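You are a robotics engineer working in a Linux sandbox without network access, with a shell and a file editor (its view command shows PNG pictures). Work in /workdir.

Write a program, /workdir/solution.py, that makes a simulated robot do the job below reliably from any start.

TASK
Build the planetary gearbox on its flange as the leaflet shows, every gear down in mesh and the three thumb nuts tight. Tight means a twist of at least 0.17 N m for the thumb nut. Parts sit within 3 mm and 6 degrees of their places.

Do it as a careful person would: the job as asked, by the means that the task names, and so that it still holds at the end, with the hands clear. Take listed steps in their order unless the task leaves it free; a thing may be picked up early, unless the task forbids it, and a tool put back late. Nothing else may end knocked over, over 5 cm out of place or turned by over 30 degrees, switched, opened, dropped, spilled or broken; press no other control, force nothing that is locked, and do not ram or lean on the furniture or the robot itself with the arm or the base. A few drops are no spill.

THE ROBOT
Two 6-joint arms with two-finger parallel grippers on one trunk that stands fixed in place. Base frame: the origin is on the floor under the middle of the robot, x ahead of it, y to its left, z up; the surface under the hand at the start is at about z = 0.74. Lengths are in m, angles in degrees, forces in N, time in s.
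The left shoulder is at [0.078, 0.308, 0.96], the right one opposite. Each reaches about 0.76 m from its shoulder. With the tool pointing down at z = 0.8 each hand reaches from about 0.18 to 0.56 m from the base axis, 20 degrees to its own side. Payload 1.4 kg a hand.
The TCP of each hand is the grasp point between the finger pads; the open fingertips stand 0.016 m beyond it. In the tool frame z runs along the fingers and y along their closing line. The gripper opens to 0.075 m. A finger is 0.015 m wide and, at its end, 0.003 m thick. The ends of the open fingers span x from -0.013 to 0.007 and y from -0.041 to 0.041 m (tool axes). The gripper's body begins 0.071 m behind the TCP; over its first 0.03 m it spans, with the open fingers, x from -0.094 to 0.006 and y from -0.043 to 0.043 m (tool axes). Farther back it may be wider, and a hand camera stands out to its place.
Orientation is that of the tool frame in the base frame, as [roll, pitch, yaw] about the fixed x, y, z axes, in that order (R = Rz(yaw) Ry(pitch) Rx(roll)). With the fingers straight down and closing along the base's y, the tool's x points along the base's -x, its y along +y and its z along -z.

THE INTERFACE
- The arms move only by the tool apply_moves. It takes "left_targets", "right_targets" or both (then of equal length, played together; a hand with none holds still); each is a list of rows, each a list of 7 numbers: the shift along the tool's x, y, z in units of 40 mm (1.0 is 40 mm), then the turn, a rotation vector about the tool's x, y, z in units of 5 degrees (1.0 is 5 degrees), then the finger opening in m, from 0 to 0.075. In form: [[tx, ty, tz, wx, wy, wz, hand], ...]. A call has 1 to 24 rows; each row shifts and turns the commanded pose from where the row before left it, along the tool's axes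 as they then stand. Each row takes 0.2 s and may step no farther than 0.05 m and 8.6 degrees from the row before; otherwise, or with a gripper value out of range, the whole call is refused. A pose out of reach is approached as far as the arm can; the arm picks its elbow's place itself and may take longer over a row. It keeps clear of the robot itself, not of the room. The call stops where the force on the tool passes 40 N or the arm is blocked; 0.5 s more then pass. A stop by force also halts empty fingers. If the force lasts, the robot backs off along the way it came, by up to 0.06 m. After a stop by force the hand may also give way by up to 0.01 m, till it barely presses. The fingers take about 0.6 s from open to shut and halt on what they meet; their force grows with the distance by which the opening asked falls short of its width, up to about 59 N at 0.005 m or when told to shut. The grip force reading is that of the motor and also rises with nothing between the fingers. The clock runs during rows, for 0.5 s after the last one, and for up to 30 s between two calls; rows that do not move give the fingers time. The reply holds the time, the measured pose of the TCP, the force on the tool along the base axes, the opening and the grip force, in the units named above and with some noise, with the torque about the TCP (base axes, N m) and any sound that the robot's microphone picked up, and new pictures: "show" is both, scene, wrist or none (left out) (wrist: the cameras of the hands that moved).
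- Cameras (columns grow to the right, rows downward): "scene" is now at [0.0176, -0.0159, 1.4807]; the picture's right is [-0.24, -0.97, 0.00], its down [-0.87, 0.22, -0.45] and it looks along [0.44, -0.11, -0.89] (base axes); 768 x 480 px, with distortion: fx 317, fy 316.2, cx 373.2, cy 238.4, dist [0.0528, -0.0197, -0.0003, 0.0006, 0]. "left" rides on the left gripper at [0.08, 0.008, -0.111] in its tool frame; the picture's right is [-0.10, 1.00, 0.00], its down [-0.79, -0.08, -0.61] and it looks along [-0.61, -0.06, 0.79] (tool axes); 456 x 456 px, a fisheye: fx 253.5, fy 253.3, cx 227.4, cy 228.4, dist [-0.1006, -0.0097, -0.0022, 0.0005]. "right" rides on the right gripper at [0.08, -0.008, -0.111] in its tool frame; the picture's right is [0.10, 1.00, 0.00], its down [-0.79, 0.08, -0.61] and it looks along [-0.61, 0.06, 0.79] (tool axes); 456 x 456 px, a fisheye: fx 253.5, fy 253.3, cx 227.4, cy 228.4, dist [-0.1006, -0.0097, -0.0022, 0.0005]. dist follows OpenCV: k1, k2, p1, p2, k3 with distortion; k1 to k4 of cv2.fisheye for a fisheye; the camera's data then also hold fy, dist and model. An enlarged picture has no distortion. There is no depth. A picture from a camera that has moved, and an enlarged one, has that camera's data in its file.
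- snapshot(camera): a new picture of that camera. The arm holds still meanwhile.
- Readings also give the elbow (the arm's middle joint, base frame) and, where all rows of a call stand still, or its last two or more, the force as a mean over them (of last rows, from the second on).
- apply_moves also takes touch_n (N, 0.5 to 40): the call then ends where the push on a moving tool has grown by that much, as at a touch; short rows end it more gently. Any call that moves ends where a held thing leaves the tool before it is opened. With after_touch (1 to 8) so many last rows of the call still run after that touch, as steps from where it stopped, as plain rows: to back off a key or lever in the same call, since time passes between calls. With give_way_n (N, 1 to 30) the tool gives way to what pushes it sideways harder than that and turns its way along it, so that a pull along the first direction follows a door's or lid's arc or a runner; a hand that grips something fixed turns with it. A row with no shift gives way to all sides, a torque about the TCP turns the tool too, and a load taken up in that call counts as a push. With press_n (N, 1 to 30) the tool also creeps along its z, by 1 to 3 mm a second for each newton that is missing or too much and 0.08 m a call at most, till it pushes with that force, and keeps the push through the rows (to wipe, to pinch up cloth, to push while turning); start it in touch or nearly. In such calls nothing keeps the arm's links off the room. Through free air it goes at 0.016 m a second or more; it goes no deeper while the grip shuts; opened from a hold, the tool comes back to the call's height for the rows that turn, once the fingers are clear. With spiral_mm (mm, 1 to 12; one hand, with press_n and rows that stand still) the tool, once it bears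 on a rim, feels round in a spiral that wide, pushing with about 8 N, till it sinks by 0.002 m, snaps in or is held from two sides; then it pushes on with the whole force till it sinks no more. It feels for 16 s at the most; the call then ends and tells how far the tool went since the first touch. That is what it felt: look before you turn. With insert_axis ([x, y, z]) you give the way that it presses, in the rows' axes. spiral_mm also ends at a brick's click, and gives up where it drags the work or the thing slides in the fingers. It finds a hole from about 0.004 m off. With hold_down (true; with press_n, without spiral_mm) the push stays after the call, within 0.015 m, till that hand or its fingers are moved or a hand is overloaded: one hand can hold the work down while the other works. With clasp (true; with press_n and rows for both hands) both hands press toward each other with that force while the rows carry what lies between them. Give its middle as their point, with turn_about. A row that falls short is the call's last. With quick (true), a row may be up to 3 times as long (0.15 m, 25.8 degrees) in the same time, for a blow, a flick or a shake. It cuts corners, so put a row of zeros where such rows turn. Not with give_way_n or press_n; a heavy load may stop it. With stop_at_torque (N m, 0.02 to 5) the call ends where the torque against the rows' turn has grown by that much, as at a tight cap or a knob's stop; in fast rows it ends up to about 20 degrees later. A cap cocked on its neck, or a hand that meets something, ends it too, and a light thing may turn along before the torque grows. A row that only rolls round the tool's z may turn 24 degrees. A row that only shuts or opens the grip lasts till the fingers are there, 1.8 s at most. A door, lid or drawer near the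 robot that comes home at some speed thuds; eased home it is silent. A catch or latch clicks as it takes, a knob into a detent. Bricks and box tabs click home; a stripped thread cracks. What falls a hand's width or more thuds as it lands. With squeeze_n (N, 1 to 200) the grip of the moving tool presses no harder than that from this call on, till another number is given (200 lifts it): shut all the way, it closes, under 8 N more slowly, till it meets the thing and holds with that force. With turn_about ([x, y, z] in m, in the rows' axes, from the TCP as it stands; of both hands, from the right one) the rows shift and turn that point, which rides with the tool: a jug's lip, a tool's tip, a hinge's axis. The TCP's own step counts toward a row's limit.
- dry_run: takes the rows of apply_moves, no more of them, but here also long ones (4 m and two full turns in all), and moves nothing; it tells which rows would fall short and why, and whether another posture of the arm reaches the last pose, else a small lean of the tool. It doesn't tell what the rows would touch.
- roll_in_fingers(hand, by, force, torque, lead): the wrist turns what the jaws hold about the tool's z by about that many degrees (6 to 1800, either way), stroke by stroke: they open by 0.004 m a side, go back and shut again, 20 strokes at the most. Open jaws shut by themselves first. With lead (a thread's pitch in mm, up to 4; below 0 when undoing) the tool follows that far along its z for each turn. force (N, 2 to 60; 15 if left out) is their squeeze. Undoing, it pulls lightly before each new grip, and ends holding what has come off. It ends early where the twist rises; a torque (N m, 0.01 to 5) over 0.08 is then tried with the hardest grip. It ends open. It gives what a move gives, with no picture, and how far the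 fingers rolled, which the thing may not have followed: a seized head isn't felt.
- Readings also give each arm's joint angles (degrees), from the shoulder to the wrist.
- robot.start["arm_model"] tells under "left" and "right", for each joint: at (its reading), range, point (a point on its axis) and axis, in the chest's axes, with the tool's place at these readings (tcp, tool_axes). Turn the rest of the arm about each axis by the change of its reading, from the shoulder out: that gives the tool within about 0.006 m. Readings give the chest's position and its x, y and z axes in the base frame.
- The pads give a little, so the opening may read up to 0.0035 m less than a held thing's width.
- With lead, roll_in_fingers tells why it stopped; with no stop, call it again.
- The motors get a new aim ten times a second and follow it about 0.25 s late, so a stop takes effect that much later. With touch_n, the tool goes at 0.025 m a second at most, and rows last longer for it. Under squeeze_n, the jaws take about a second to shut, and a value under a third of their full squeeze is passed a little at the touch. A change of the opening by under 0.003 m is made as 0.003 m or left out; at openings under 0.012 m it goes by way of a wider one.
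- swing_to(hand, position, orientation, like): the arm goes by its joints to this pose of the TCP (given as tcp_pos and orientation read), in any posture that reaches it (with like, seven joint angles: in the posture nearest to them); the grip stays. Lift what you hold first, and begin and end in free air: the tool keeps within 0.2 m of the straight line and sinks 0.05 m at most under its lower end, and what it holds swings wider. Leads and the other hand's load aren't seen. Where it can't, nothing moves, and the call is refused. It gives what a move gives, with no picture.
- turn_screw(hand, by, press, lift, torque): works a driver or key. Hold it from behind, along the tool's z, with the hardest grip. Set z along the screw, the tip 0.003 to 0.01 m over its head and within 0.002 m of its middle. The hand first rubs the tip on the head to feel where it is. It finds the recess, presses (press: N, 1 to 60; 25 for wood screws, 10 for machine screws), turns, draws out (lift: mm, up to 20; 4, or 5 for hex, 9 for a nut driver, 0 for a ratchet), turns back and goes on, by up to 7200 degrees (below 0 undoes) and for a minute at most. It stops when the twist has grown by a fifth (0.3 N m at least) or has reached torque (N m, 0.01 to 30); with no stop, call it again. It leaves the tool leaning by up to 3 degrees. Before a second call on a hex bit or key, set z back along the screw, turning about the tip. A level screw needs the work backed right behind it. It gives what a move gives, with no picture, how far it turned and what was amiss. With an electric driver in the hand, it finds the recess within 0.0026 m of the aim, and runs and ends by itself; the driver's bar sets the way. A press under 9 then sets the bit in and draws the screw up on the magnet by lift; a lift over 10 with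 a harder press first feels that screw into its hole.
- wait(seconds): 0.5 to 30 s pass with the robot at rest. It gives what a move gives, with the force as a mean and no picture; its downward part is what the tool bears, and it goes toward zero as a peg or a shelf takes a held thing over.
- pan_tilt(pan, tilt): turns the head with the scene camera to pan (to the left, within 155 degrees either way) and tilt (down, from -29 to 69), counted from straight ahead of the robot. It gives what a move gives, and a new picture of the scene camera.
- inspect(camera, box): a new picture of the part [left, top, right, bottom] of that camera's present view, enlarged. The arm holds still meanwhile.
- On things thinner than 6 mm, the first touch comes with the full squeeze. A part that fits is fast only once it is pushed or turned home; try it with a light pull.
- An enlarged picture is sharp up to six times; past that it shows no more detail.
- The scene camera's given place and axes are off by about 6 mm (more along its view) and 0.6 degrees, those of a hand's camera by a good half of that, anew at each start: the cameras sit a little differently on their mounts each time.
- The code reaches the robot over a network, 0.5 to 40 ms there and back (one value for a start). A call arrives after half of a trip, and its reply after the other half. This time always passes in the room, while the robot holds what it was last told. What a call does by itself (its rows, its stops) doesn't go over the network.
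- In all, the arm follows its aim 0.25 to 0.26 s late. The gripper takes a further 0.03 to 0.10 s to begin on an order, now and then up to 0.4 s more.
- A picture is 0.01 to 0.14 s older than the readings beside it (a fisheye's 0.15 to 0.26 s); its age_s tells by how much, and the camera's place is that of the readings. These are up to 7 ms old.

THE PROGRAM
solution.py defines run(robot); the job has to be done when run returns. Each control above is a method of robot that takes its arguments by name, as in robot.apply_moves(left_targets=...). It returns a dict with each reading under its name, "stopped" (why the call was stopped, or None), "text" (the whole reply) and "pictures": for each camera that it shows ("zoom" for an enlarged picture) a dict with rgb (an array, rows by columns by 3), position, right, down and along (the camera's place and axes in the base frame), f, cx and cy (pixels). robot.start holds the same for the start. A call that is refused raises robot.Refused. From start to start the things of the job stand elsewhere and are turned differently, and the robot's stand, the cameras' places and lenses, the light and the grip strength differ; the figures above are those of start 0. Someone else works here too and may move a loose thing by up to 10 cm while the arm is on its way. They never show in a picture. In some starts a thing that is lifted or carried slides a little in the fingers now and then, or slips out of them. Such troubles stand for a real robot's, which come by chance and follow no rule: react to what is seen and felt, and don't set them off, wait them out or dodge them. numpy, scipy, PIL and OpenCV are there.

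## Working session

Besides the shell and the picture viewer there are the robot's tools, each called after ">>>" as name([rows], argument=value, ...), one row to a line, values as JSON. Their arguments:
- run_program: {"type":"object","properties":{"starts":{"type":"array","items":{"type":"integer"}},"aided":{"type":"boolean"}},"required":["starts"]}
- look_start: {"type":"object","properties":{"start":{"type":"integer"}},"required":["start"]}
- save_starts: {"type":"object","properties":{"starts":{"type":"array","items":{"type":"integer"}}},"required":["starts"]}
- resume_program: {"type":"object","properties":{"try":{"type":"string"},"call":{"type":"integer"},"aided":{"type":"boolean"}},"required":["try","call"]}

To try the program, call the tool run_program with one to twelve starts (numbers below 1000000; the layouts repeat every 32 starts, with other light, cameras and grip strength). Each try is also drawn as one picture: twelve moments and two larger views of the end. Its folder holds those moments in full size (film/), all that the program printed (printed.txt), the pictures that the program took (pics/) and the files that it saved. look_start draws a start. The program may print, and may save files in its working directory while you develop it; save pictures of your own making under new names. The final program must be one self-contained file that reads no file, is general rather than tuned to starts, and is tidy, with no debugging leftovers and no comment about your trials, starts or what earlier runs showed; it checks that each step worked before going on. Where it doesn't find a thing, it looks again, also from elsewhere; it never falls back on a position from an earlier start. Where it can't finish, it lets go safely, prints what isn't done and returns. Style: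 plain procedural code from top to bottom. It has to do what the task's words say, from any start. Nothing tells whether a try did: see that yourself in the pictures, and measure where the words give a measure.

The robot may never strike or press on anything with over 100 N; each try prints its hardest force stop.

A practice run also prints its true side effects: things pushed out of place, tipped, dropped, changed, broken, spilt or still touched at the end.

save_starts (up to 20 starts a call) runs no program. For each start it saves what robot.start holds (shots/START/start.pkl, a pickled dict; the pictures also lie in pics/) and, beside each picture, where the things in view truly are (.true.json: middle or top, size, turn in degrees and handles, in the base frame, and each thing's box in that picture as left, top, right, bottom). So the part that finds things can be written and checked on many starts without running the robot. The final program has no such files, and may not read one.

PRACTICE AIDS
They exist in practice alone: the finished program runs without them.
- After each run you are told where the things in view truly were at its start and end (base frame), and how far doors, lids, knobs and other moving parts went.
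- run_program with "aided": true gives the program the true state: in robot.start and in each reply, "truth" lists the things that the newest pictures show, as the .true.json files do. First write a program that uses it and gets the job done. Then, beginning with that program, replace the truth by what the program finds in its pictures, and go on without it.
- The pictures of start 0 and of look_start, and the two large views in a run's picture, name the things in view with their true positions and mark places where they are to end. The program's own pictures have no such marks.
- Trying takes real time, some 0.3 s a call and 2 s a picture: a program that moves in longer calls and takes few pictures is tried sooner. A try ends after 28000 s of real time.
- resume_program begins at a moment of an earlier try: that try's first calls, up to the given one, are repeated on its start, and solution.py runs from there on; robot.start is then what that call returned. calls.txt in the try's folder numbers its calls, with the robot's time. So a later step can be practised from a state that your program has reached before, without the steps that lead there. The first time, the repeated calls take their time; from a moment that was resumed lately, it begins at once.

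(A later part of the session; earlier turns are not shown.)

```bash
cd /workdir && cat src/50_look.py src/55_survey.py
```

```text
# ---------------------------------------------------------------- looking with a hand's camera

def zoom_box(view, p, half, least):
    rows, columns = view["image"].shape[:2]
    size = np.array([columns, rows])
    reach = size / rows * np.clip(half * scale_at(view, p), least, rows / 2 - 1)
    middle = np.clip(project(view, p), reach, size - reach)
    return [int(round(x)) for x in (*(middle - reach), *(middle + reach))]


def look(arm, p, half):
    """An enlarged picture of what lies within half of the point p."""
    hand = arm["hand"]
    box = zoom_box(dict(arm["lens"], pose=tool_now(arm) @ arm["mount"]), p, half, 38)
    reply = arm["robot"].inspect(camera=hand, box=box)
    view = make_view(reply["pictures"]["zoom"])
    trace_picture(hand, reply)  #DBG
    view["number"] = CUR["pic"]  #DBG
    return posed(arm, view)


def posed(arm, view):
    """Sets a view's pose, and what of the hand is in its way, from the arm as it stands."""
    tool = tool_now(arm)
    view["pose"] = tool @ arm["mount"]
    view["blockers"] = [(gripper_shape(round(arm["width"])), tool, 0.9)]
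    if arm["held"]:
        view["blockers"].append((SHAPES[arm["held"]["kind"]], tool @ arm["hold"], 0.9))
    return view


def calibrate_mount(arm):
    """Finds how the camera sits on the hand from the outline of the fingers at two openings."""
    views, groups = [], []
    for opening in (60, 25):
        relax(arm, 6, opening)
        views.append(dict(look(arm, apply(tool_now(arm), [-8, 0, -6]), opening / 2 + 24), pose=arm["given mount"], blockers=[]))
        groups.append([(gripper_shape(arm["width"]), np.eye(4))])
    shifts = np.stack(np.meshgrid(*[np.arange(-9, 9.1, 1.0)] * 3), -1).reshape(-1, 3)
    scores = sum(sweep([view], group, [np.eye(4)], shifts, 1.5)[0] for view, group in zip(views, groups))
    T, prior = frame(shifts[scores.argmax()]), np.eye(4)
    loose = np.array([4, 4, 4, 0.3 * DEG, 0.3 * DEG, 0.3 * DEG])
    for _ in range(2):
        first, first_support, spread = refine(views[:1], groups[0], T, prior, loose)
        T, support, _ = refine(views[1:], groups[1], first, first, spread)
    trace("mount", arm["hand"], difference(T, np.eye(4)) / SC, first_support, support)  #DBG
    arm["mount"] = inverse(T) @ arm["given mount"]
    return min(first_support, support) > 0.5


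def expected_spread(arm, T):
    """How the fit of the landmark at T depends on the arm's errors, and the covariance that it is expected to have."""
    J = jacobian(arm, arm["now"], T[:3, 3])
    H = np.c_[-J @ error_terms(arm, arm["now"]), -np.eye(6)[:, :3], np.eye(6)[:, [0, 1, 5]]]
    unmodelled = J @ np.diag(np.square(np.array([0.1, 0.05, 0.05, 0.08, 0.08, 0.1]) * DEG)) @ J.T
    return H, H @ arm["doubt"] @ H.T + unmodelled + covariance([0.25, 0.25, 0.25, 0.1 * DEG, 0.1 * DEG, 0.1 * DEG])


def set_landmark(arm, thing, shift, yaw):
    arm["landmark"] = thing
    arm["doubt"][14:], arm["doubt"][:, 14:] = 0, 0
    arm["doubt"][14:, 14:] = covariance([shift, shift, yaw])


def fit_landmark(arm, view, radius):
    """Finds the landmark, which stands on the table, in a view within radius of where it is thought to be."""
    thing = arm["landmark"]
    T, spread = thing["T"], expected_spread(arm, thing["T"])[1]
    step = np.clip(radius / 6, 1.2, max(2.0, SIZE[thing["kind"]] / 13))
    sway = 2.5 * np.sqrt(spread[2, 2])
    heights = np.arange(-int(sway / (3 * step)), int(sway / (3 * step)) + 1) * 3 * step
    turning = min(2.5 * np.sqrt(spread[5, 5]), PERIOD.get(thing["kind"], 0) / 2 * DEG)
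    shifts = disc_of_shifts(radius, step, heights)
    loose = spread + covariance([radius / 2, radius / 2, 0, 0, 0, turning / 2])
    fits = [refine([view], group_of(thing), T, T, loose, neighbours(thing), 2.0),
            search([view], group_of(thing), spun(T, turning, step / SIZE[thing["kind"]]), shifts, step, loose, neighbours(thing))]
    return max(fits, key=lambda fit: fit[1])[:2]


def locate(arm, thing, radius=8.0, view=None):
    """Measures a thing on the table in a picture, and from it the arm's own errors. Returns the view, or None."""
    if arm["landmark"] is not thing:
        set_landmark(arm, thing, 3.0, 5 * DEG)
    radius = max(radius, 2.5 * np.sqrt(np.trace(expected_spread(arm, thing["T"])[1][:2, :2])))
    view = view or look(arm, middle_of(thing), max(SIZE[thing["kind"]], HEIGHT[thing["kind"]] * 0.6) + radius)
    T, support = fit_landmark(arm, view, radius)
    if thing["kind"] not in PERIOD:
        T = T @ upright(yaw=yaw_of(inverse(T) @ thing["T"]))
    H, spread = expected_spread(arm, thing["T"])
    miss = difference(T, thing["T"])
    surprise = miss @ np.linalg.solve(spread, miss)
    trace("locate", arm["hand"], thing["kind"], "sup", support, "miss", miss / SC, "surprise", float(surprise), "radius", float(radius))  #DBG
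    trace_fit(view, group_of(thing), T, neighbours(thing), support)  #DBG
    if support < LEAST_SUPPORT.get(thing["kind"], 0.55):
        return None
    if surprise > 30:
        move_thing(thing, nudged(thing["T"], miss * [1, 1, 0, 0, 0, 1]))
        set_landmark(arm, thing, 10.0, 10 * DEG)
        H, spread = expected_spread(arm, thing["T"])
    T, support, after = refine([view], group_of(thing), T, thing["T"], spread, neighbours(thing), 0.8, 0.1 / SIZE[thing["kind"]])
    gain = arm["doubt"] @ H.T @ np.linalg.inv(spread)
    change = gain @ difference(T, thing["T"])
    arm["doubt"] += covariance(0.01 * ERROR_SPREAD) - gain @ (spread - after) @ gain.T
    arm["errors"][:14] += change[:14]
    move_thing(thing, nudged(thing["T"], np.array([change[14], change[15], 0, 0, 0, change[16]])))
    before = view["pose"]
    view["seen at"] = posed(arm, view)["pose"] @ inverse(before) @ T
    trace("   left", difference(view["seen at"], thing["T"]) / SC, "T", thing["T"][:2, 3], yaw_of(thing["T"]) / DEG)  #DBG
    return view


LEAST_SUPPORT = {"cover": 0.4}


# ---------------------------------------------------------------- surveying the table with the head's camera

CELL = 2.0
GRID = np.stack(np.meshgrid(np.arange(120, 1000, CELL), np.arange(-860, 860, CELL), [TABLE], indexing="ij"), -1)[:, :, 0]
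# For each kind: its colour, and the inner radius, outer radius and height of the patch that shows this colour from above.
PATCH = {"flange": ("grey", 0, 60, 14), "cover": ("dull", 0, 45, 10), "ring": ("dull", 34, 47, 18), "blue": ("blue", 0, 26, 25),
         "orange": ("warm", 0, 29, 21), "red": ("red", 0, 12, 11), "planet": ("grey", 0, 13, 12), "bush": ("warm", 0, 19, 13),
         "nut": ("warm", 0, 12, 9), "holder": ("warm", 0, 28, 12)}
# How parts come to lie when they do not stand: tilts of their axis.
LYING = {"blue": [44.0]}
scene = {"lift": 0.0, "edges": None}


def from_above(view):
    """The log of a picture's colours laid out on the table's plane, and how far inside the picture each cell is."""
    pixels = project(view, GRID)
    size = np.array(view["image"].shape[1::-1])
    return np.log(sample(view["image"], pixels) + 4), np.minimum(pixels, size - 1 - pixels).min(-1)


def hue_of(colours):
    return colours[..., [0, 2]] - colours[..., 1:2]


def find_table(view):
    """The table's edges, as lines with outward normals."""
    colours, inside = from_above(view)
    colours = cv2.GaussianBlur(colours, (0, 0), 1.5)
    usual = np.median(colours[(np.abs(GRID[..., 0] - 480) < 120) & (np.abs(GRID[..., 1]) < 400) & (inside > 0)], axis=0)
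    wood = (norm(hue_of(colours - usual)) < 0.11) & (colours[..., 1] > usual[1] - 0.5) & (inside > 0)
    _, labels, stats, _ = cv2.connectedComponentsWithStats(cv2.morphologyEx(wood.astype(np.uint8), cv2.MORPH_OPEN, np.ones((9, 9))))
    scene["edges"] = ConvexHull(GRID[labels == 1 + stats[1:, cv2.CC_STAT_AREA].argmax()][:, :2]).equations


def room_to_edge(p):
    return -(p[..., :2] @ scene["edges"][:, :2].T + scene["edges"][:, 2]).max(-1)


def colour_maps(views):
    """For each colour, how much each cell of the table looks like it, taken from the view that shows the cell best."""
    best, tints = np.zeros(GRID.shape[:2]), np.zeros(GRID.shape, np.float32)
    top = room_to_edge(GRID[::4, ::4]).repeat(4, 0).repeat(4, 1)[:GRID.shape[0], :GRID.shape[1]] > 3
    for rank, view in enumerate(views):
        colours, inside = from_above(view)
        valid = top & (inside > 0)
        if valid.sum() < 500:
            continue
        wood = (valid & (norm(hue_of(colours) - np.median(hue_of(colours[valid]), axis=0)) < 0.09)).astype(np.float32)
        tint = colours - cv2.blur(colours * wood[..., None], (61, 61)) / (cv2.blur(wood, (61, 61))[..., None] + 1e-4)
        merit = np.where(valid, inside + 1 if rank else 0.5, 0)
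        tints[merit > best], best = tint[merit > best], np.maximum(best, merit)
    (red, blue), light = np.moveaxis(hue_of(tints), -1, 0), tints[..., 1]
    ramp = lambda x, low, high: np.clip((x - low) / (high - low), 0, 1)
    grey = ramp(blue - red, 0.14, 0.24) * ramp(blue, 0.06, 0.12) * ramp(blue - red, 0.85, 0.65)
    maps = {"grey": grey, "dull": grey * ramp(light, 0.35, 0.2), "blue": ramp(blue - red, 0.65, 0.85),
            "red": ramp(red, 0.3, 0.45) * ramp(light, -0.3, -0.5)}
    maps["warm"] = np.maximum.reduce([ramp(-blue, 0.06, 0.16), ramp(light, 0.05, 0.15), ramp(-light, 0.3, 0.5)]) * (1 - np.maximum.reduce(list(maps.values())))
    return maps


def spots_for(kind, maps, eye):
    """The likeliest places of a kind's middle, best first."""
    colour, inner, outer, height = PATCH[kind]
    reach = int(outer / CELL) + 5
    radii = np.hypot(*np.mgrid[-reach:reach + 1, -reach:reach + 1]) * CELL
    patch, round_it = (radii >= inner) & (radii <= outer), ((radii > outer + 3) & (radii <= outer + 9)) | (radii < inner - 8)
    score = cv2.filter2D(maps[colour], -1, (patch / patch.sum() - 0.7 * round_it / round_it.sum()).astype(np.float32))
    spots = []
    while score.max() > 0.13 and len(spots) < COUNT[kind] + 14:
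        p = GRID[np.unravel_index(score.argmax(), score.shape)]
        score[norm(GRID[..., :2] - p[:2]) < outer + 8] = 0
        spots.append(p + (eye - p) * height / (eye[2] - TABLE) * [1, 1, 0])
    return spots


def lying_pose(kind, p, way, tilt, spin):
    """A part with its middle over p, its axis tipped by tilt toward way."""
    R = turn((0, 0, way)) @ turn((0, tilt, 0)) @ turn((0, 0, spin))
    middle = R @ UP * HEIGHT[kind] / 2
    return frame((p[0] - middle[0], p[1] - middle[1], TABLE - (SHAPES[kind]["skin"] @ R.T)[:, 2].min()), R)


def best_view(views, p):
    """The enlarged view that has p most in its middle, or else the whole one."""
    inside = [min(*pixel, *(view["image"].shape[1::-1] - pixel)) for view in views[1:] for pixel in [project(view, p)]]
    return views[1 + int(np.argmax(inside))] if max(inside) > 25 else views[0]


def fit_from_head(views, group, poses, radius, tilting=0.6 * DEG, height=2.5):
    view, step = best_view(views, poses[0][:3, 3] + 15 * UP), 2.0
    others = [(SHAPES[thing["kind"]], thing["T"]) for thing in things if norm(thing["T"][:2, 3] - poses[0][:2, 3]) < 130
              and thing["where"] == "table" and thing["kind"] != group[0][0]["kind"]]
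    spread = [radius, radius, height, tilting, tilting, 10 * DEG]
    T, support, _ = search([view], group, poses, disc_of_shifts(radius, step), step, spread, others, tries=2)
    trace_fit(view, group, T, others, support)  #DBG
    return T, support


def level(T):
    return upright(T[0, 3], T[1, 3], TABLE, yaw_of(T))


def taken(kind, p):
    """Whether a known thing stands where a part of this kind would have to be at p."""
    for thing in things:
        apart = norm(middle_of(thing)[:2] - p[:2])
        if thing["kind"] == "leaflet":
            x, y, _ = apply(inverse(thing["T"]), p)
            if x > 0 and abs(y) < 210 + 0.45 * x:
                return True
        elif thing["where"] == "table" and apart < 0.7 * (SIZE[thing["kind"]] + SIZE[kind]):
            return True
    return False


def missing(kind):
    return COUNT[kind] - len(the(kind))


def find_flange(views, spots):
    """Looks for the flange, with what is built on it, first where it was."""
    known = the("flange")
    group = group_of(known[0]) if known else [(SHAPES["flange"], np.eye(4))]
    starts = [spun(thing["T"], 6 * DEG, 3 * DEG) for thing in known] + [spun(frame(p), (180 if stack() else 60) * DEG, 4 * DEG) for p in spots if p[0] < 740][:6]
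    for poses in starts:
        T, support = fit_from_head(views, group, poses, 14, height=2.5 if known else 12)
        if support > 0.6:
            if not known:
                scene["lift"] += TABLE - T[2, 3]
            move_thing((known or [add_thing("flange", level(T))])[0], level(T))
            return True
    return False


def find_leaflet(view):
    behind = shifted(frame(the("flange")[0]["T"][:3, 3]), [150, 0, 0])
    T, support, _ = search([view], [(SHAPES["leaflet"], np.eye(4))], spun(behind, 20 * DEG, 1.5 * DEG), disc_of_shifts(140, 6), 6,
                           [20, 20, 3, DEG, DEG, 5 * DEG])
    trace_fit(view, [(SHAPES["leaflet"], np.eye(4))], T, [], support)  #DBG
    add_thing("leaflet", level(T) if support > 0.35 else shifted(behind, [-40, 0, 0]))


def find_parts(views, kind, spots):
    group, turning = [(SHAPES[kind], np.eye(4))], PERIOD.get(kind, 0) / 2 * DEG
    least = 0.46 if kind == "planet" else 0.62
    for tilt in [0] + LYING.get(kind, []):
        fits = []
        for p in spots:
            if taken(kind, p) or sum(support > least + 0.15 for _, support in fits) >= missing(kind):
                continue
            if tilt == 0:
                T, support = fit_from_head(views, group, spun(frame(p), turning, 2.5 / SIZE[kind]), 22 if kind == "holder" else 11)
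                fits.append((level(T), support))
            else:
                poses = [lying_pose(kind, p, way, tilt * DEG, spin) for way in np.arange(24) * 15 * DEG for spin in np.arange(4) * turning / 2]
                T, support = fit_from_head(views, group, poses, 13, 4 * DEG)
                fits.append((T, support))
        trace("survey", kind, tilt, np.array([support for _, support in fits]))  #DBG
        for T, support in sorted(fits, key=lambda fit: -fit[1]):
            if support > least and missing(kind) and not taken(kind, T[:3, 3]):
                add_thing(kind, T)


def head_view(picture):
    view = make_view(picture)
    return dict(view, pose=shifted(view["pose"], scene["lift"] * UP))


def survey_views(robot, pan, tilt):
    """The whole picture of the table, then enlarged ones that together cover the part within reach."""
    reply = robot.pan_tilt(pan=pan, tilt=tilt)
    trace_picture("scene", reply)  #DBG
    views = [head_view(reply["pictures"]["scene"])]
    views[0]["number"] = CUR["pic"]  #DBG
    if scene["edges"] is None:
        find_table(views[0])
    front = GRID[room_to_edge(GRID[:, GRID.shape[1] // 2]).clip(None, 0).argmax(), 0, 0]
    for ahead, sides in ((115, (-400, 0, 400)), (365, (-420, 0, 420))):
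        for side in sides:
            reply = robot.inspect(camera="scene", box=zoom_box(views[0], np.array([front + ahead, side, TABLE]), 155, 40))
            trace_picture("scene", reply)  #DBG
            views.append(head_view(reply["pictures"]["zoom"]))
            views[-1]["number"] = CUR["pic"]  #DBG
    return views


def read_survey(views):
    """Finds the flange and all loose things anew. Returns whether the flange was seen."""
    things[:] = [thing for thing in things if thing["where"] != "table" or thing["kind"] in ("flange", "leaflet")]
    maps, eye = colour_maps(views), views[0]["pose"][:3, 3]
    if not find_flange(views, spots_for("flange", maps, eye)):
        return False
    if missing("leaflet"):
        for view in views:
            view["pose"] = shifted(view["given"], scene["lift"] * UP)
        find_table(views[0])
        find_leaflet(views[0])
        maps = colour_maps(views)
    for kind in list(PATCH)[1:]:
        if missing(kind):
            find_parts(views, kind, spots_for(kind, maps, eye))
    return True
```

```bash
cd /workdir && cat src/60_plan.py src/70_handle.py
```

```text
# ---------------------------------------------------------------- keeping clear, and choosing grips and places

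PAD = np.array([-0.5, 0.0, 16.0])
# The gripper's body, its camera and the wrist, as boxes in the tool's frame with some room round them.
HAND_BOXES = np.array([[(-100, -50, -101), (12, 50, -66)], [(8, -38, -160), (112, 38, -88)], [(-100, -55, -300), (15, 55, -101)]], float)
# For each kind: how far from its axis it is gripped, how high the fingertips are for building it in and for moving it, its width there.
GRIP = {"flange": (49, 27, 27, 5), "bush": (0, 11, 7, 38), "blue": (0, 19, 19, 58), "orange": (0, 17, 13, 58),
        "ring": (39.3, 15.5, 13, 9.5), "planet": (0, 10, 4, 26.3), "red": (0, 26, 26, 9.8), "cover": (0, 16.5, 16.5, 26),
        "nut": (0, 4, 3, 23.6)}
BUILDING_LEANS = (0, 8, 16)
MOVING_LEANS = (0, 10, 20, 28, 36, 43, 50)
work = {"spot": None, "keep free": []}


def corners_of(boxes):
    return np.array([(x, y, z) for low, high in boxes for x in (low[0], high[0]) for y in (low[1], high[1]) for z in (low[2], high[2])])


def obstacles(p=None, skip=None):
    near = [apply(thing["T"], SHAPES[thing["kind"]]["skin"]) for thing in things if thing["where"] != "hand" and thing is not skip]
    points = np.vstack(near + [np.zeros((1, 3))])
    return points if p is None else points[norm(points[:, :2] - p[:2]) < np.clip(130 + 2 * (points[:, 2] - p[2]), 130, 350)]


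def load_boxes(arm):
    if not arm["held"]:
        return np.zeros((0, 2, 3))
    points = apply(arm["hold"], SHAPES[arm["held"]["kind"]]["skin"])
    return np.array([[points.min(0), points.max(0)]])


def lowest(T, width, load=()):
    """How high above the table the lowest point of the hand and its load is."""
    fingers = [(x, side * width / 2, z) for z, back, front, _, _ in FINGER for x in (back, front) for side in (1, -1)]
    return apply(T, np.vstack([fingers, corners_of([*HAND_BOXES, *load])]))[:, 2].min() - TABLE


def clearance(T, width, points, load=()):
    """How far the hand at T, opened to width, stays from the points."""
    if len(points) == 0:
        return 99.0
    P = apply(inverse(T), points)
    back, front, inner, outer = (np.interp(-P[:, 2], -FINGER[:, 0], FINGER[:, k]) for k in (1, 2, 3, 4))
    across = np.abs(P[:, 1]) - width / 2
    gaps = np.stack([np.maximum(0.72 * (back - P[:, 0]), P[:, 0] - front), np.maximum(inner - across, across - outer),
                     np.maximum(P[:, 2] - 16, -70 - P[:, 2])], 1)
    return min(norm(gap.clip(0)).min() for gap in [gaps] + [np.maximum(low - P, P - high) for low, high in [*HAND_BOXES, *load]])


def route(arm, T, height, pull):
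    """Joint angles to T by way of poses that high above the table and that far drawn in, or None."""
    stations = [arm["now"]]
    for U in (tool_now(arm), T) if height else ():
        lift = max(0, height - lowest(U, arm["grip"], load_boxes(arm))) * UP
        for inward in range(pull, 400, 20):
            q = reachable(arm, shifted(U, lift - polar(np.clip(distance_from(arm, U[:3, 3]) - 280, 0, inward), bearing(arm, U[:3, 3]))))
            if q is not None:
                stations.append(q)
                break
    stations.append(reachable(arm, T))
    if stations[-1] is None:
        return None
    return [q for a, b in zip(stations, stations[1:]) if np.abs(a - b).max() > 0.2 * DEG or b is stations[-1] for q in joint_path(arm, a, b)]


def travel(arm, T, grip=None):
    """Takes the hand to T by the lowest way that keeps clear of everything."""
    for other in arms.values():
        if other is not arm and not other["parked"] and not arm.get("parking"):
            park(other)
    points, load = obstacles(), load_boxes(arm)
    width = arm["width"] if grip is None else grip
    room_at = lambda U: min(clearance(U, width, points, load), lowest(U, width, load))
    wanted, best = min(14, room_at(tool_now(arm)) - 2, room_at(T) - 2), (-99, None)
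    for height, pull in ((0, 0), (75, 0), (135, 0), (135, 80), (160, 200)):
        path = route(arm, T, height, pull)
        if path is None:
            raise RuntimeError("a pose is out of reach")
        poses = [true_pose(arm, (a + b) / 2) for a, b in zip(path, path[1:])] + [true_pose(arm, q) for q in path]
        away = np.array([min(norm(U[:3, 3] - T[:3, 3]), norm(U[:3, 3] - tool_now(arm)[:3, 3])) for U in poses])
        spare = (np.array([room_at(U) for U in poses]) - np.minimum(wanted + 0.3 * away, 20)).min()
        best = max(best, (spare, path), key=lambda option: option[0])
        if spare >= 0:
            break
    trace("   travel", arm["hand"], height, pull, "spare", float(best[0]), "rows", len(best[1]), T[:3, 3])  #DBG
    arm["parked"] = False
    if drive(arm, best[1], grip):
        raise RuntimeError("the arm was stopped on its way")
    relax(arm)


def park(arm):
    """Swings an arm out to its side, away from the other one and out of the head's view."""
    if not arm["parked"]:
        arm["parking"] = True
        if not things:
            drive(arm, joint_path(arm, arm["now"], reachable(arm, tool_pose(out_from(arm, 230, bearing(arm, tool_now(arm)[:3, 3]), 990), heading_of(tool_now(arm))))))
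        travel(arm, tool_pose(out_from(arm, 240, arm["side"] * 65 * DEG, 960), arm["side"] * 65 * DEG))
        arm["parked"], arm["parking"] = True, False


def grips(kind, leans, building):
    """The tool's poses in a part's frame at which it can be gripped, each with its lean."""
    radius, height = GRIP[kind][0], GRIP[kind][1 if building else 2]
    for heading in (np.arange(15, 360, 30) if kind == "planet" else np.arange(5, 360, 10)) * DEG:
        ways = THIRDS if kind == "flange" else (heading + 90 * DEG, heading - 90 * DEG) if radius else (0,)
        for way in ways:
            for lean in np.array(leans) * DEG:
                yield tool_pose(polar(radius, way, height + 7 * abs(np.sin(lean))), heading, lean) @ frame(-PAD), lean


def opening_for(kind, room):
    return min(OPEN, max(14, GRIP[kind][3] + 2 * room))


def pose_cost(arm, T, width, points, known):
    """How awkward a pose of the hand is; infinite where it would touch something or is plainly out of reach."""
    wrist = apply(T, [-44, 0, -240])
    way = bearing(arm, wrist)
    stretch, twist = norm(wrist - out_from(arm, 20, way, arm["points"][1][2])), abs(wrap(heading_of(T) - way))
    if stretch > 520 or twist > 108 * DEG or distance_from(arm, T[:3, 3]) < 230:
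        return np.inf
    key = (T[:3] * [200, 200, 200, 1]).round().tobytes()
    if key not in known:
        known[key] = clearance(shifted(T, 3.5 * UP), width, points) if lowest(T, width) > 1 else 0
    if known[key] < 2.5:
        return np.inf
    return (max(0, stretch - 450) / 40) ** 2 + (twist / (70 * DEG)) ** 2 + (max(0, 9 - known[key]) / 3) ** 2


def twisted(arm, T, p, twist):
    """The tool's pose T turned about the upright through p till it faces away from the arm's foot by twist."""
    return frame(p) @ upright(yaw=bearing(arm, p) + twist - heading_of(T)) @ frame(-p) @ T


def can_work_at(arm, T, lift):
    return all(reachable(arm, shifted(T, d)) is not None for d in (lift * UP, polar(4, bearing(arm, T[:3, 3]), -4)))


def plan_transfer(thing, seats, leans, building, hands=HANDS, lift=30):
    """The best arm, grip and seat for taking a thing to one of the seats, given as (cost, pose), or None."""
    kind, options, known = thing["kind"], [], {}
    here = obstacles(thing["T"][:3, 3])
    there = {S[:3, 3].round().tobytes(): S[:3, 3] for _, S in seats}
    there = {key: obstacles(p, thing) for key, p in there.items()}
    for hand in hands:
        arm = arms[hand]
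        for G, lean in grips(kind, leans, building):
            cost = pose_cost(arm, thing["T"] @ G, opening_for(kind, 6), here, known) + (lean / ((14 if building else 30) * DEG)) ** 2
            if cost < np.inf:
                options.append((cost + 0.5 * arm["parked"], hand, G))
    plans = []
    for cost, hand, G in sorted(options, key=lambda option: option[0]):
        if plans and cost + min(extra for extra, _ in seats) > plans[0][0]:
            break
        arm, ends = arms[hand], []
        if not can_work_at(arm, thing["T"] @ G, 30):
            continue
        for extra, S in seats:
            if not plans or cost + extra < plans[0][0]:
                ends.append((cost + extra + pose_cost(arm, S @ G, opening_for(kind, 3.5), there[S[:3, 3].round().tobytes()], known), S))
        for total, S in sorted(ends, key=lambda end: end[0])[:6]:
            farthest = twisted(arm, S @ G, S[:3, 3], 0) if building and kind == "nut" else S @ G
            if total < (plans[0][0] if plans else np.inf) and can_work_at(arm, farthest, lift):
                plans = [(total, arm, G, S)]
    return plans[0][1:] if plans else None


def distance_to_way(P, a, b):
    """How far the points P lie, seen from above, from the line between a and b."""
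    P, a, way = P[..., :2], a[:2], (b - a)[:2]
    return norm(P - a - np.clip((P - a) @ way / max(way @ way, 1e-9), 0, 1)[..., None] * way)


def in_the_way(P):
    """For each loose thing, whether it would hinder bringing the flange to each of the points P and building there."""
    start = the("flange")[0]["T"][:3, 3]
    loose = [thing for thing in things if thing["where"] == "table" and thing["kind"] not in ("flange", "leaflet")]
    middles, sizes = np.array([middle_of(thing) for thing in loose]).reshape(-1, 3), np.array([SIZE[thing["kind"]] for thing in loose])
    return loose, np.array([distance_to_way(middles, start, p) < sizes + (78 if norm(p - start) > 1 else 0) for p in P])


def choose_work_spot():
    """A place for the flange where an upright hand reaches all of it, with few parts to move out of its way."""
    start = the("flange")[0]["T"][:3, 3]
    P = np.vstack([start, GRID[:200:5, 305:560:5].reshape(-1, 3)])
    near, far = np.sort([distance_from(arm, P) for arm in arms.values()], axis=0)
    P, near, far = (x[(room_to_edge(P) > 85) & (near > 300) & (near < 395)] for x in (P, near, far))
    loose, hinders = in_the_way(P)
    effort = np.array([1.0 if thing["kind"] in GRIP else 1e3 for thing in loose])
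    cost = ((near - 355).clip(0) / 22) ** 2 + ((far - 420).clip(0) / 50) ** 2 + hinders @ effort + norm(P - start) / 150
    return P[cost.argmin()]


def free_places(thing):
    """Free places on the table for a thing, as (cost, point), the cheaper the better it can be built in from there."""
    P, size = GRID[:270:7, 130:730:7].reshape(-1, 3), SIZE[thing["kind"]]
    room = np.minimum(room_to_edge(P) + 8, distance_to_way(P, the("flange")[0]["T"][:3, 3], work["spot"]) - 72) - size
    for other in things:
        if other["kind"] == "leaflet":
            x, y, _ = apply(inverse(other["T"]), P).T
            room = np.minimum(room, np.maximum(-x, np.abs(y) - 210) - 30 - size)
        elif other is not thing and other["where"] == "table":
            room = np.minimum(room, norm(P[:, :2] - middle_of(other)[:2]) - SIZE[other["kind"]] - size)
    cost = np.min([((distance_from(arm, P) - 420).clip(0) / 22) ** 2 + ((300 - distance_from(arm, P)).clip(0) / 15) ** 2 for arm in builders(thing)], axis=0)
    cost = cost + ((40 - room).clip(0) / 10) ** 2 + norm(P - thing["T"][:3, 3]) / 300
    places = []
    for k in np.argsort(np.where(room > 16, cost, np.inf))[:(room > 16).sum()]:
        if all(norm(P[k] - p) > 45 for _, p in places) and len(places) < 60:
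            places.append((cost[k], P[k]))
    return places


def builders(thing):
    """The arms that are near enough to the work spot to build a thing in."""
    nearest, other = sorted(arms.values(), key=lambda arm: distance_from(arm, work["spot"]))
    fit = distance_from(other, work["spot"]) < (430 if thing["kind"] == "nut" else 465) and thing.get("moves", 0) < 1
    return [nearest, other] if fit else [nearest]


# ---------------------------------------------------------------- taking, moving and putting down

def allowed(across, height, tilt, yaw):
    return np.array([across, across, height, tilt * DEG, tilt * DEG, yaw * DEG])


def set_grip(arm, opening):
    """Moves the fingers and waits till they are still."""
    relax(arm, 5, opening)
    for _ in range(3):
        if abs(arm["width"] - opening) < 1.5 or (opening == 0 and arm["squeeze"] > 25):
            break
        relax(arm, 3)


def rise(arm, height):
    for share in (1, 0.7, 0.4, 0.2):
        if go_straight(arm, shifted(tool_now(arm), share * height * UP), 9):
            break
    relax(arm)


def find_loose(arm, thing):
    """Measures a thing that is not held, whether it stands on the table or not. Returns its pose as the hand sees it."""
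    if thing["where"] == "table" and tilt_of(thing["T"]) < 3 * DEG:
        view = locate(arm, thing, 8 if arm["landmark"] is thing else 14) or locate(arm, thing, 35)
        if view is None:
            raise RuntimeError(f"the {thing['kind']} is not where it was")
        return level(view["seen at"]) @ frame((view["seen at"][2, 3] - TABLE) * UP)
    view = look(arm, middle_of(thing), max(SIZE[thing["kind"]], HEIGHT[thing["kind"]] * 0.6) + 14)
    poses = spun(thing["T"], PERIOD.get(thing["kind"], 0) / 2 * DEG, 10 * DEG)
    T, support, _ = search([view], group_of(thing), poses, disc_of_shifts(12, 2), 2, allowed(8, 1, 6, 6), neighbours(thing))
    trace("find", thing["kind"], support, difference(T, thing["T"]) / SC)  #DBG
    trace_fit(view, group_of(thing), T, neighbours(thing), support)  #DBG
    if support < 0.55:
        raise RuntimeError(f"the {thing['kind']} is not where it was")
    thing["T"] = T
    return T


def above(arm, T, thing, gap):
    """The pose T raised till the fingertips are gap higher than a thing's top, or as far as the arm can."""
    top = apply(thing["T"], SHAPES[thing["kind"]]["skin"])[:, 2].max()
    lift = top + gap - apply(T, PAD)[2]
    for inward in range(0, 100, 10):
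        U = shifted(T, lift * UP - polar(inward, bearing(arm, T[:3, 3])))
        if reachable(arm, U) is not None:
            return U
    raise RuntimeError(f"the {thing['kind']} is out of reach")


def close_on(arm, thing, G):
    """Brings the open fingers round a thing at the grip G and shuts them."""
    kind = thing["kind"]
    roomy = clearance(thing["T"] @ G, opening_for(kind, 8), obstacles(thing["T"][:3, 3])) > 5
    travel(arm, above(arm, thing["T"] @ G, thing, 12), opening_for(kind, 8 if roomy else 5))
    seen_at = find_loose(arm, thing)
    T = seen_at @ G
    if norm((T - tool_now(arm))[:2, 3]) > 2.5:
        go_straight(arm, shifted(T, min(tool_now(arm)[2, 3] - T[2, 3], 30) * UP), 8, hold=0)
    if not go_straight(arm, T, 6):
        raise RuntimeError(f"the hand could not get down to the {kind}")
    relax(arm)
    if tool_now(arm)[2, 3] - T[2, 3] > 4.5:
        raise RuntimeError(f"the fingers landed on something by the {kind}")
    settle(arm, T, PAD, allowed(1.8, 1.1, 1.2, 3))
    set_grip(arm, 0)
    trace("grip", kind, "width", arm["width"], "squeeze", arm["squeeze"], difference(tool_now(arm), T) / SC)  #DBG
    if abs(arm["width"] - GRIP[kind][3]) > 4:
        set_grip(arm, opening_for(kind, 8))
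        raise RuntimeError(f"the fingers did not close on the {kind}")
    return seen_at


def take(arm, thing, G):
    seen_at = close_on(arm, thing, G)
    # The pads draw the part to the middle between them and set it parallel to them.
    off = inverse(tool_now(arm)) @ seen_at @ G
    arm["hold"] = frame((off[0, 3], 0, off[2, 3]), turn((0, turn_vector(off[:3, :3])[1], 0))) @ inverse(G)
    arm["held"], arm["landmark"], thing["where"] = thing, None, "hand"
    rise(arm, 30)
    check_hold(arm)


def check_hold(arm):
    """Measures how the held part sits in the fingers."""
    thing, tool = arm["held"], tool_now(arm)
    kind = thing["kind"]
    if arm["width"] < 0.5 * GRIP[kind][3]:
        forget_held(arm)
        raise RuntimeError(f"the {kind} slipped out of the fingers")
    thing["T"] = before = tool @ arm["hold"]
    view = look(arm, middle_of(thing), max(SIZE[kind], HEIGHT[kind] * 0.6) + 6)
    view = dict(view, blockers=view["blockers"][:1])
    least, others = LEAST_SUPPORT.get(kind, 0.6), neighbours(thing)
    T, support, _ = search([view], group_of(thing), spun(before, 2 * DEG, 2 * DEG), disc_of_shifts(2.5, 0.8), 0.8, allowed(2, 2, 2, 4), others, tries=2)
    if support < least + 0.12:
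        pivot = tool @ frame(PAD - 5 * UP)
        poses = [U for a in np.arange(-20, 21, 5) * DEG for U in spun(pivot @ frame(R=turn((0, a, 0))) @ inverse(pivot) @ before, 10 * DEG * (kind in PERIOD), 5 * DEG)]
        wide = search([view], group_of(thing), poses, disc_of_shifts(8, 1.6, (-6, -3, 0, 3)), 1.6, allowed(4, 3, 4, 5), others, tries=4)
        T, support = wide[:2] if wide[1] > support + 0.03 else (T, support)
    if kind not in PERIOD:
        T = T @ upright(yaw=yaw_of(inverse(T) @ before))
    trace("hold", kind, "sup", support, "change", difference(T, before) / SC, "tilt", tilt_of(T) / DEG)  #DBG
    trace_fit(view, group_of(thing), T, others, support, "hold")  #DBG
    if support < least - 0.15:
        raise RuntimeError(f"the {kind} can't be made out in the fingers")
    thing["T"], arm["hold"] = T, inverse(tool) @ T


def forget_held(arm):
    things[:] = [thing for thing in things if thing is not arm["held"]]
    arm["held"] = None


def lower(arm, T, stride, swing=None, entry=np.inf):
    """Lowers the hand toward T stride by stride, pressing lightly where it is held up. Returns how far above T it ends.

    With swing it also wiggles the held part there, round in a circle and so far about its axis; less so at the entry's height."""
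    stuck = 0
    while True:
        left = tool_now(arm)[2, 3] - T[2, 3]
        if left < 0.5 or (left < 2.3 and stuck) or stuck >= (2 if swing is None else 3 if left > entry - 2 else 5):
            return left
        goal = shifted(T, max(left - (min(5 + stuck, 7) if stuck else stride), -3.5) * UP)
        path = straight_path(arm, shifted(T, left * UP), goal, arm["now"], 4)
        if path and stuck > 1:
            for a in np.arange(10) * 45 * DEG:
                d = np.r_[polar(1.0, a), 0, 0, swing * np.sin(a)] * stuck * (a < 400 * DEG)
                q = joints_for(arm, nudged(goal @ arm["hold"], d) @ inverse(arm["hold"]), path[-1])
                path += [] if q is None else [q, q]
        if path is None or drive(arm, path, free=False):
            raise RuntimeError("the hand was stopped on its way down")
        gained = left - (tool_now(arm)[2, 3] - T[2, 3])
        stuck = stuck + 1 if gained < 0.45 * min(stride, left + 1, 5) else 0
        trace("   lower", "left", float(left - gained), "stuck", stuck, difference(tool_now(arm) @ arm["hold"], T @ arm["hold"])[[0, 1, 3, 4, 5]] / SC[[0, 1, 3, 4, 5]], "F", arm["force"])  #DBG


def let_go(arm, where, room):
    thing = arm["held"]
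    thing["T"], thing["where"], arm["held"] = tool_now(arm) @ arm["hold"], where, None
    set_grip(arm, opening_for(thing["kind"], room))
    return thing


def put_down(arm, S):
    kind = arm["held"]["kind"]
    travel(arm, shifted(S @ inverse(arm["hold"]), 22 * UP))
    check_hold(arm)
    T = S @ inverse(arm["hold"])
    if not go_straight(arm, shifted(T, 5 * UP), 6) or lower(arm, T, 6) > 5:
        raise RuntimeError(f"the {kind} would not go down on the table")
    relax(arm)
    thing = let_go(arm, "table", 6)
    thing["T"] = S
    rise(arm, HEIGHT[kind] - GRIP[kind][2] + 20)
    find_loose(arm, thing)


def look_first(arm, thing, G):
    travel(arm, above(arm, thing["T"] @ G, thing, 35), OPEN)
    find_loose(arm, thing)


def shift_thing(thing):
    """Moves a thing to a free place from which it can better be built in."""
    def plan(hands):
        places = free_places(thing)
        seats = [(cost, frame(p, turn((0, 0, yaw + yaw_of(thing["T"]))))) for cost, p in places for yaw in np.arange(0, 360, 30) * DEG]
        leans = MOVING_LEANS
        if tilt_of(thing["T"]) > 15 * DEG:
            leans = range(-70, 71, 10)
            for cost, p in places:
                toward = bearing(min(builders(thing), key=lambda arm: distance_from(arm, p)), p) + np.pi
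                for off in (0, 30, -30, 60, -60):
                    R = turn((0, 0, toward + off * DEG - np.arctan2(thing["T"][1, 2], thing["T"][0, 2])))
                    seats.append((cost + 6 + abs(off) / 30, frame(p + (thing["T"][2, 3] - TABLE) * UP, R @ thing["T"][:3, :3])))
        found = plan_transfer(thing, seats, leans, False, hands)
        if found is None:
            raise RuntimeError(f"no way was found to move the {thing['kind']}")
        return found
    arm, G, _ = plan(HANDS)
    look_first(arm, thing, G)
    arm, G, S = plan([arm["hand"]])
    trace("SHIFT", thing["kind"], arm["hand"], thing["T"][:2, 3], "to", S[:2, 3], "lean", tilt_of(G @ frame(R=POINTING_DOWN)) / DEG)  #DBG
    take(arm, thing, G)
    put_down(arm, S)
    thing["moves"] = thing.get("moves", 0) + 1


def draw_flange():
    """Draws the flange over the table to the work spot by its foremost stud."""
    flange, options, known = the("flange")[0], [], {}
    way, points = (work["spot"] - flange["T"][:3, 3]), obstacles(flange["T"][:3, 3])
    for arm in arms.values():
        for G, lean in grips("flange", MOVING_LEANS, False):
            T = flange["T"] @ G
            ahead = unit(way[:2]) @ unit((apply(T, PAD) - flange["T"][:3, 3])[:2])
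            cost = pose_cost(arm, T, opening_for("flange", 8), points, known) + 6 * (1 - ahead) + (lean / (30 * DEG)) ** 2
            options.append((cost + 2 * (1 - abs(np.cos(heading_of(T) - np.arctan2(way[1], way[0])))), arm["hand"], G))
    for cost, hand, G in sorted(options, key=lambda option: option[0]):
        arm = arms[hand]
        if cost == np.inf:
            raise RuntimeError("the flange is out of reach")
        if can_work_at(arm, flange["T"] @ G, 90) and reachable(arm, shifted(flange["T"] @ G, way)) is not None:
            break
    trace("DRAW", hand, flange["T"][:2, 3], "to", work["spot"][:2], "lean", tilt_of(G @ frame(R=POINTING_DOWN)) / DEG)  #DBG
    close_on(arm, flange, G)
    held_at = tool_now(arm)
    for _ in range(int(norm(way) / 30) + 3):
        way, begin = work["spot"] - flange["T"][:3, 3], tool_now(arm)
        stud = apply(begin, PAD) - flange["T"][:3, 3]
        if norm(way) < 12 or abs(way[:2] @ unit(stud[:2])) < 6:
            break
        goal = frame(np.r_[begin[:2, 3] + (unit(way) * min(norm(way), 40))[:2], held_at[2, 3]], held_at[:3, :3])
        pull_to(arm, goal)
        move_thing(flange, shifted(flange["T"], (tool_now(arm) - begin)[:3, 3] * [1, 1, 0]))
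        fit_drawn_flange(arm, flange)
    relax(arm, 4)
    set_grip(arm, opening_for("flange", 8))
    rise(arm, STUD_TOP - GRIP["flange"][1] + 15)
    set_landmark(arm, flange, 8, 10 * DEG)
    find_loose(arm, flange)


def pull_to(arm, T):
    """Moves toward T against a load, letting the aim run ahead of the joints by as much as it takes."""
    for _ in range(14):
        left = difference(T, tool_now(arm))
        if norm(left[:2]) < 4:
            break
        left[:2] *= min(1, 9 / norm(left[:2]))
        q = joints_for(arm, nudged(tool_now(arm), left), arm["now"])
        if q is None:
            break
        aim = arm["now"] + (arm["aim"] - arm["now"] + q - arm["now"]).clip(-np.array([5, 6, 8, 20, 20, 10]) * DEG, np.array([5, 6, 8, 20, 20, 10]) * DEG)
        if send(arm, [(aim + arm["aim"]) / 2, aim, aim]):
            raise RuntimeError("the flange would not slide")
        trace("   pull", difference(T, tool_now(arm)) / SC, "lead", (arm["aim"] - arm["now"]) / DEG)  #DBG


def fit_drawn_flange(arm, flange):
    view = look(arm, middle_of(flange), 90)
    T, support, _ = search([view], group_of(flange), spun(flange["T"], 30 * DEG, 3.5 * DEG), disc_of_shifts(28, 3.5), 3.5, allowed(20, 4, 3, 20))
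    trace("drawn", support, T[:3, 3], "tilt", tilt_of(T) / DEG)  #DBG
    trace_fit(view, group_of(flange), T, [], support)  #DBG
    if support > 0.45:
        move_thing(flange, level(T))
```

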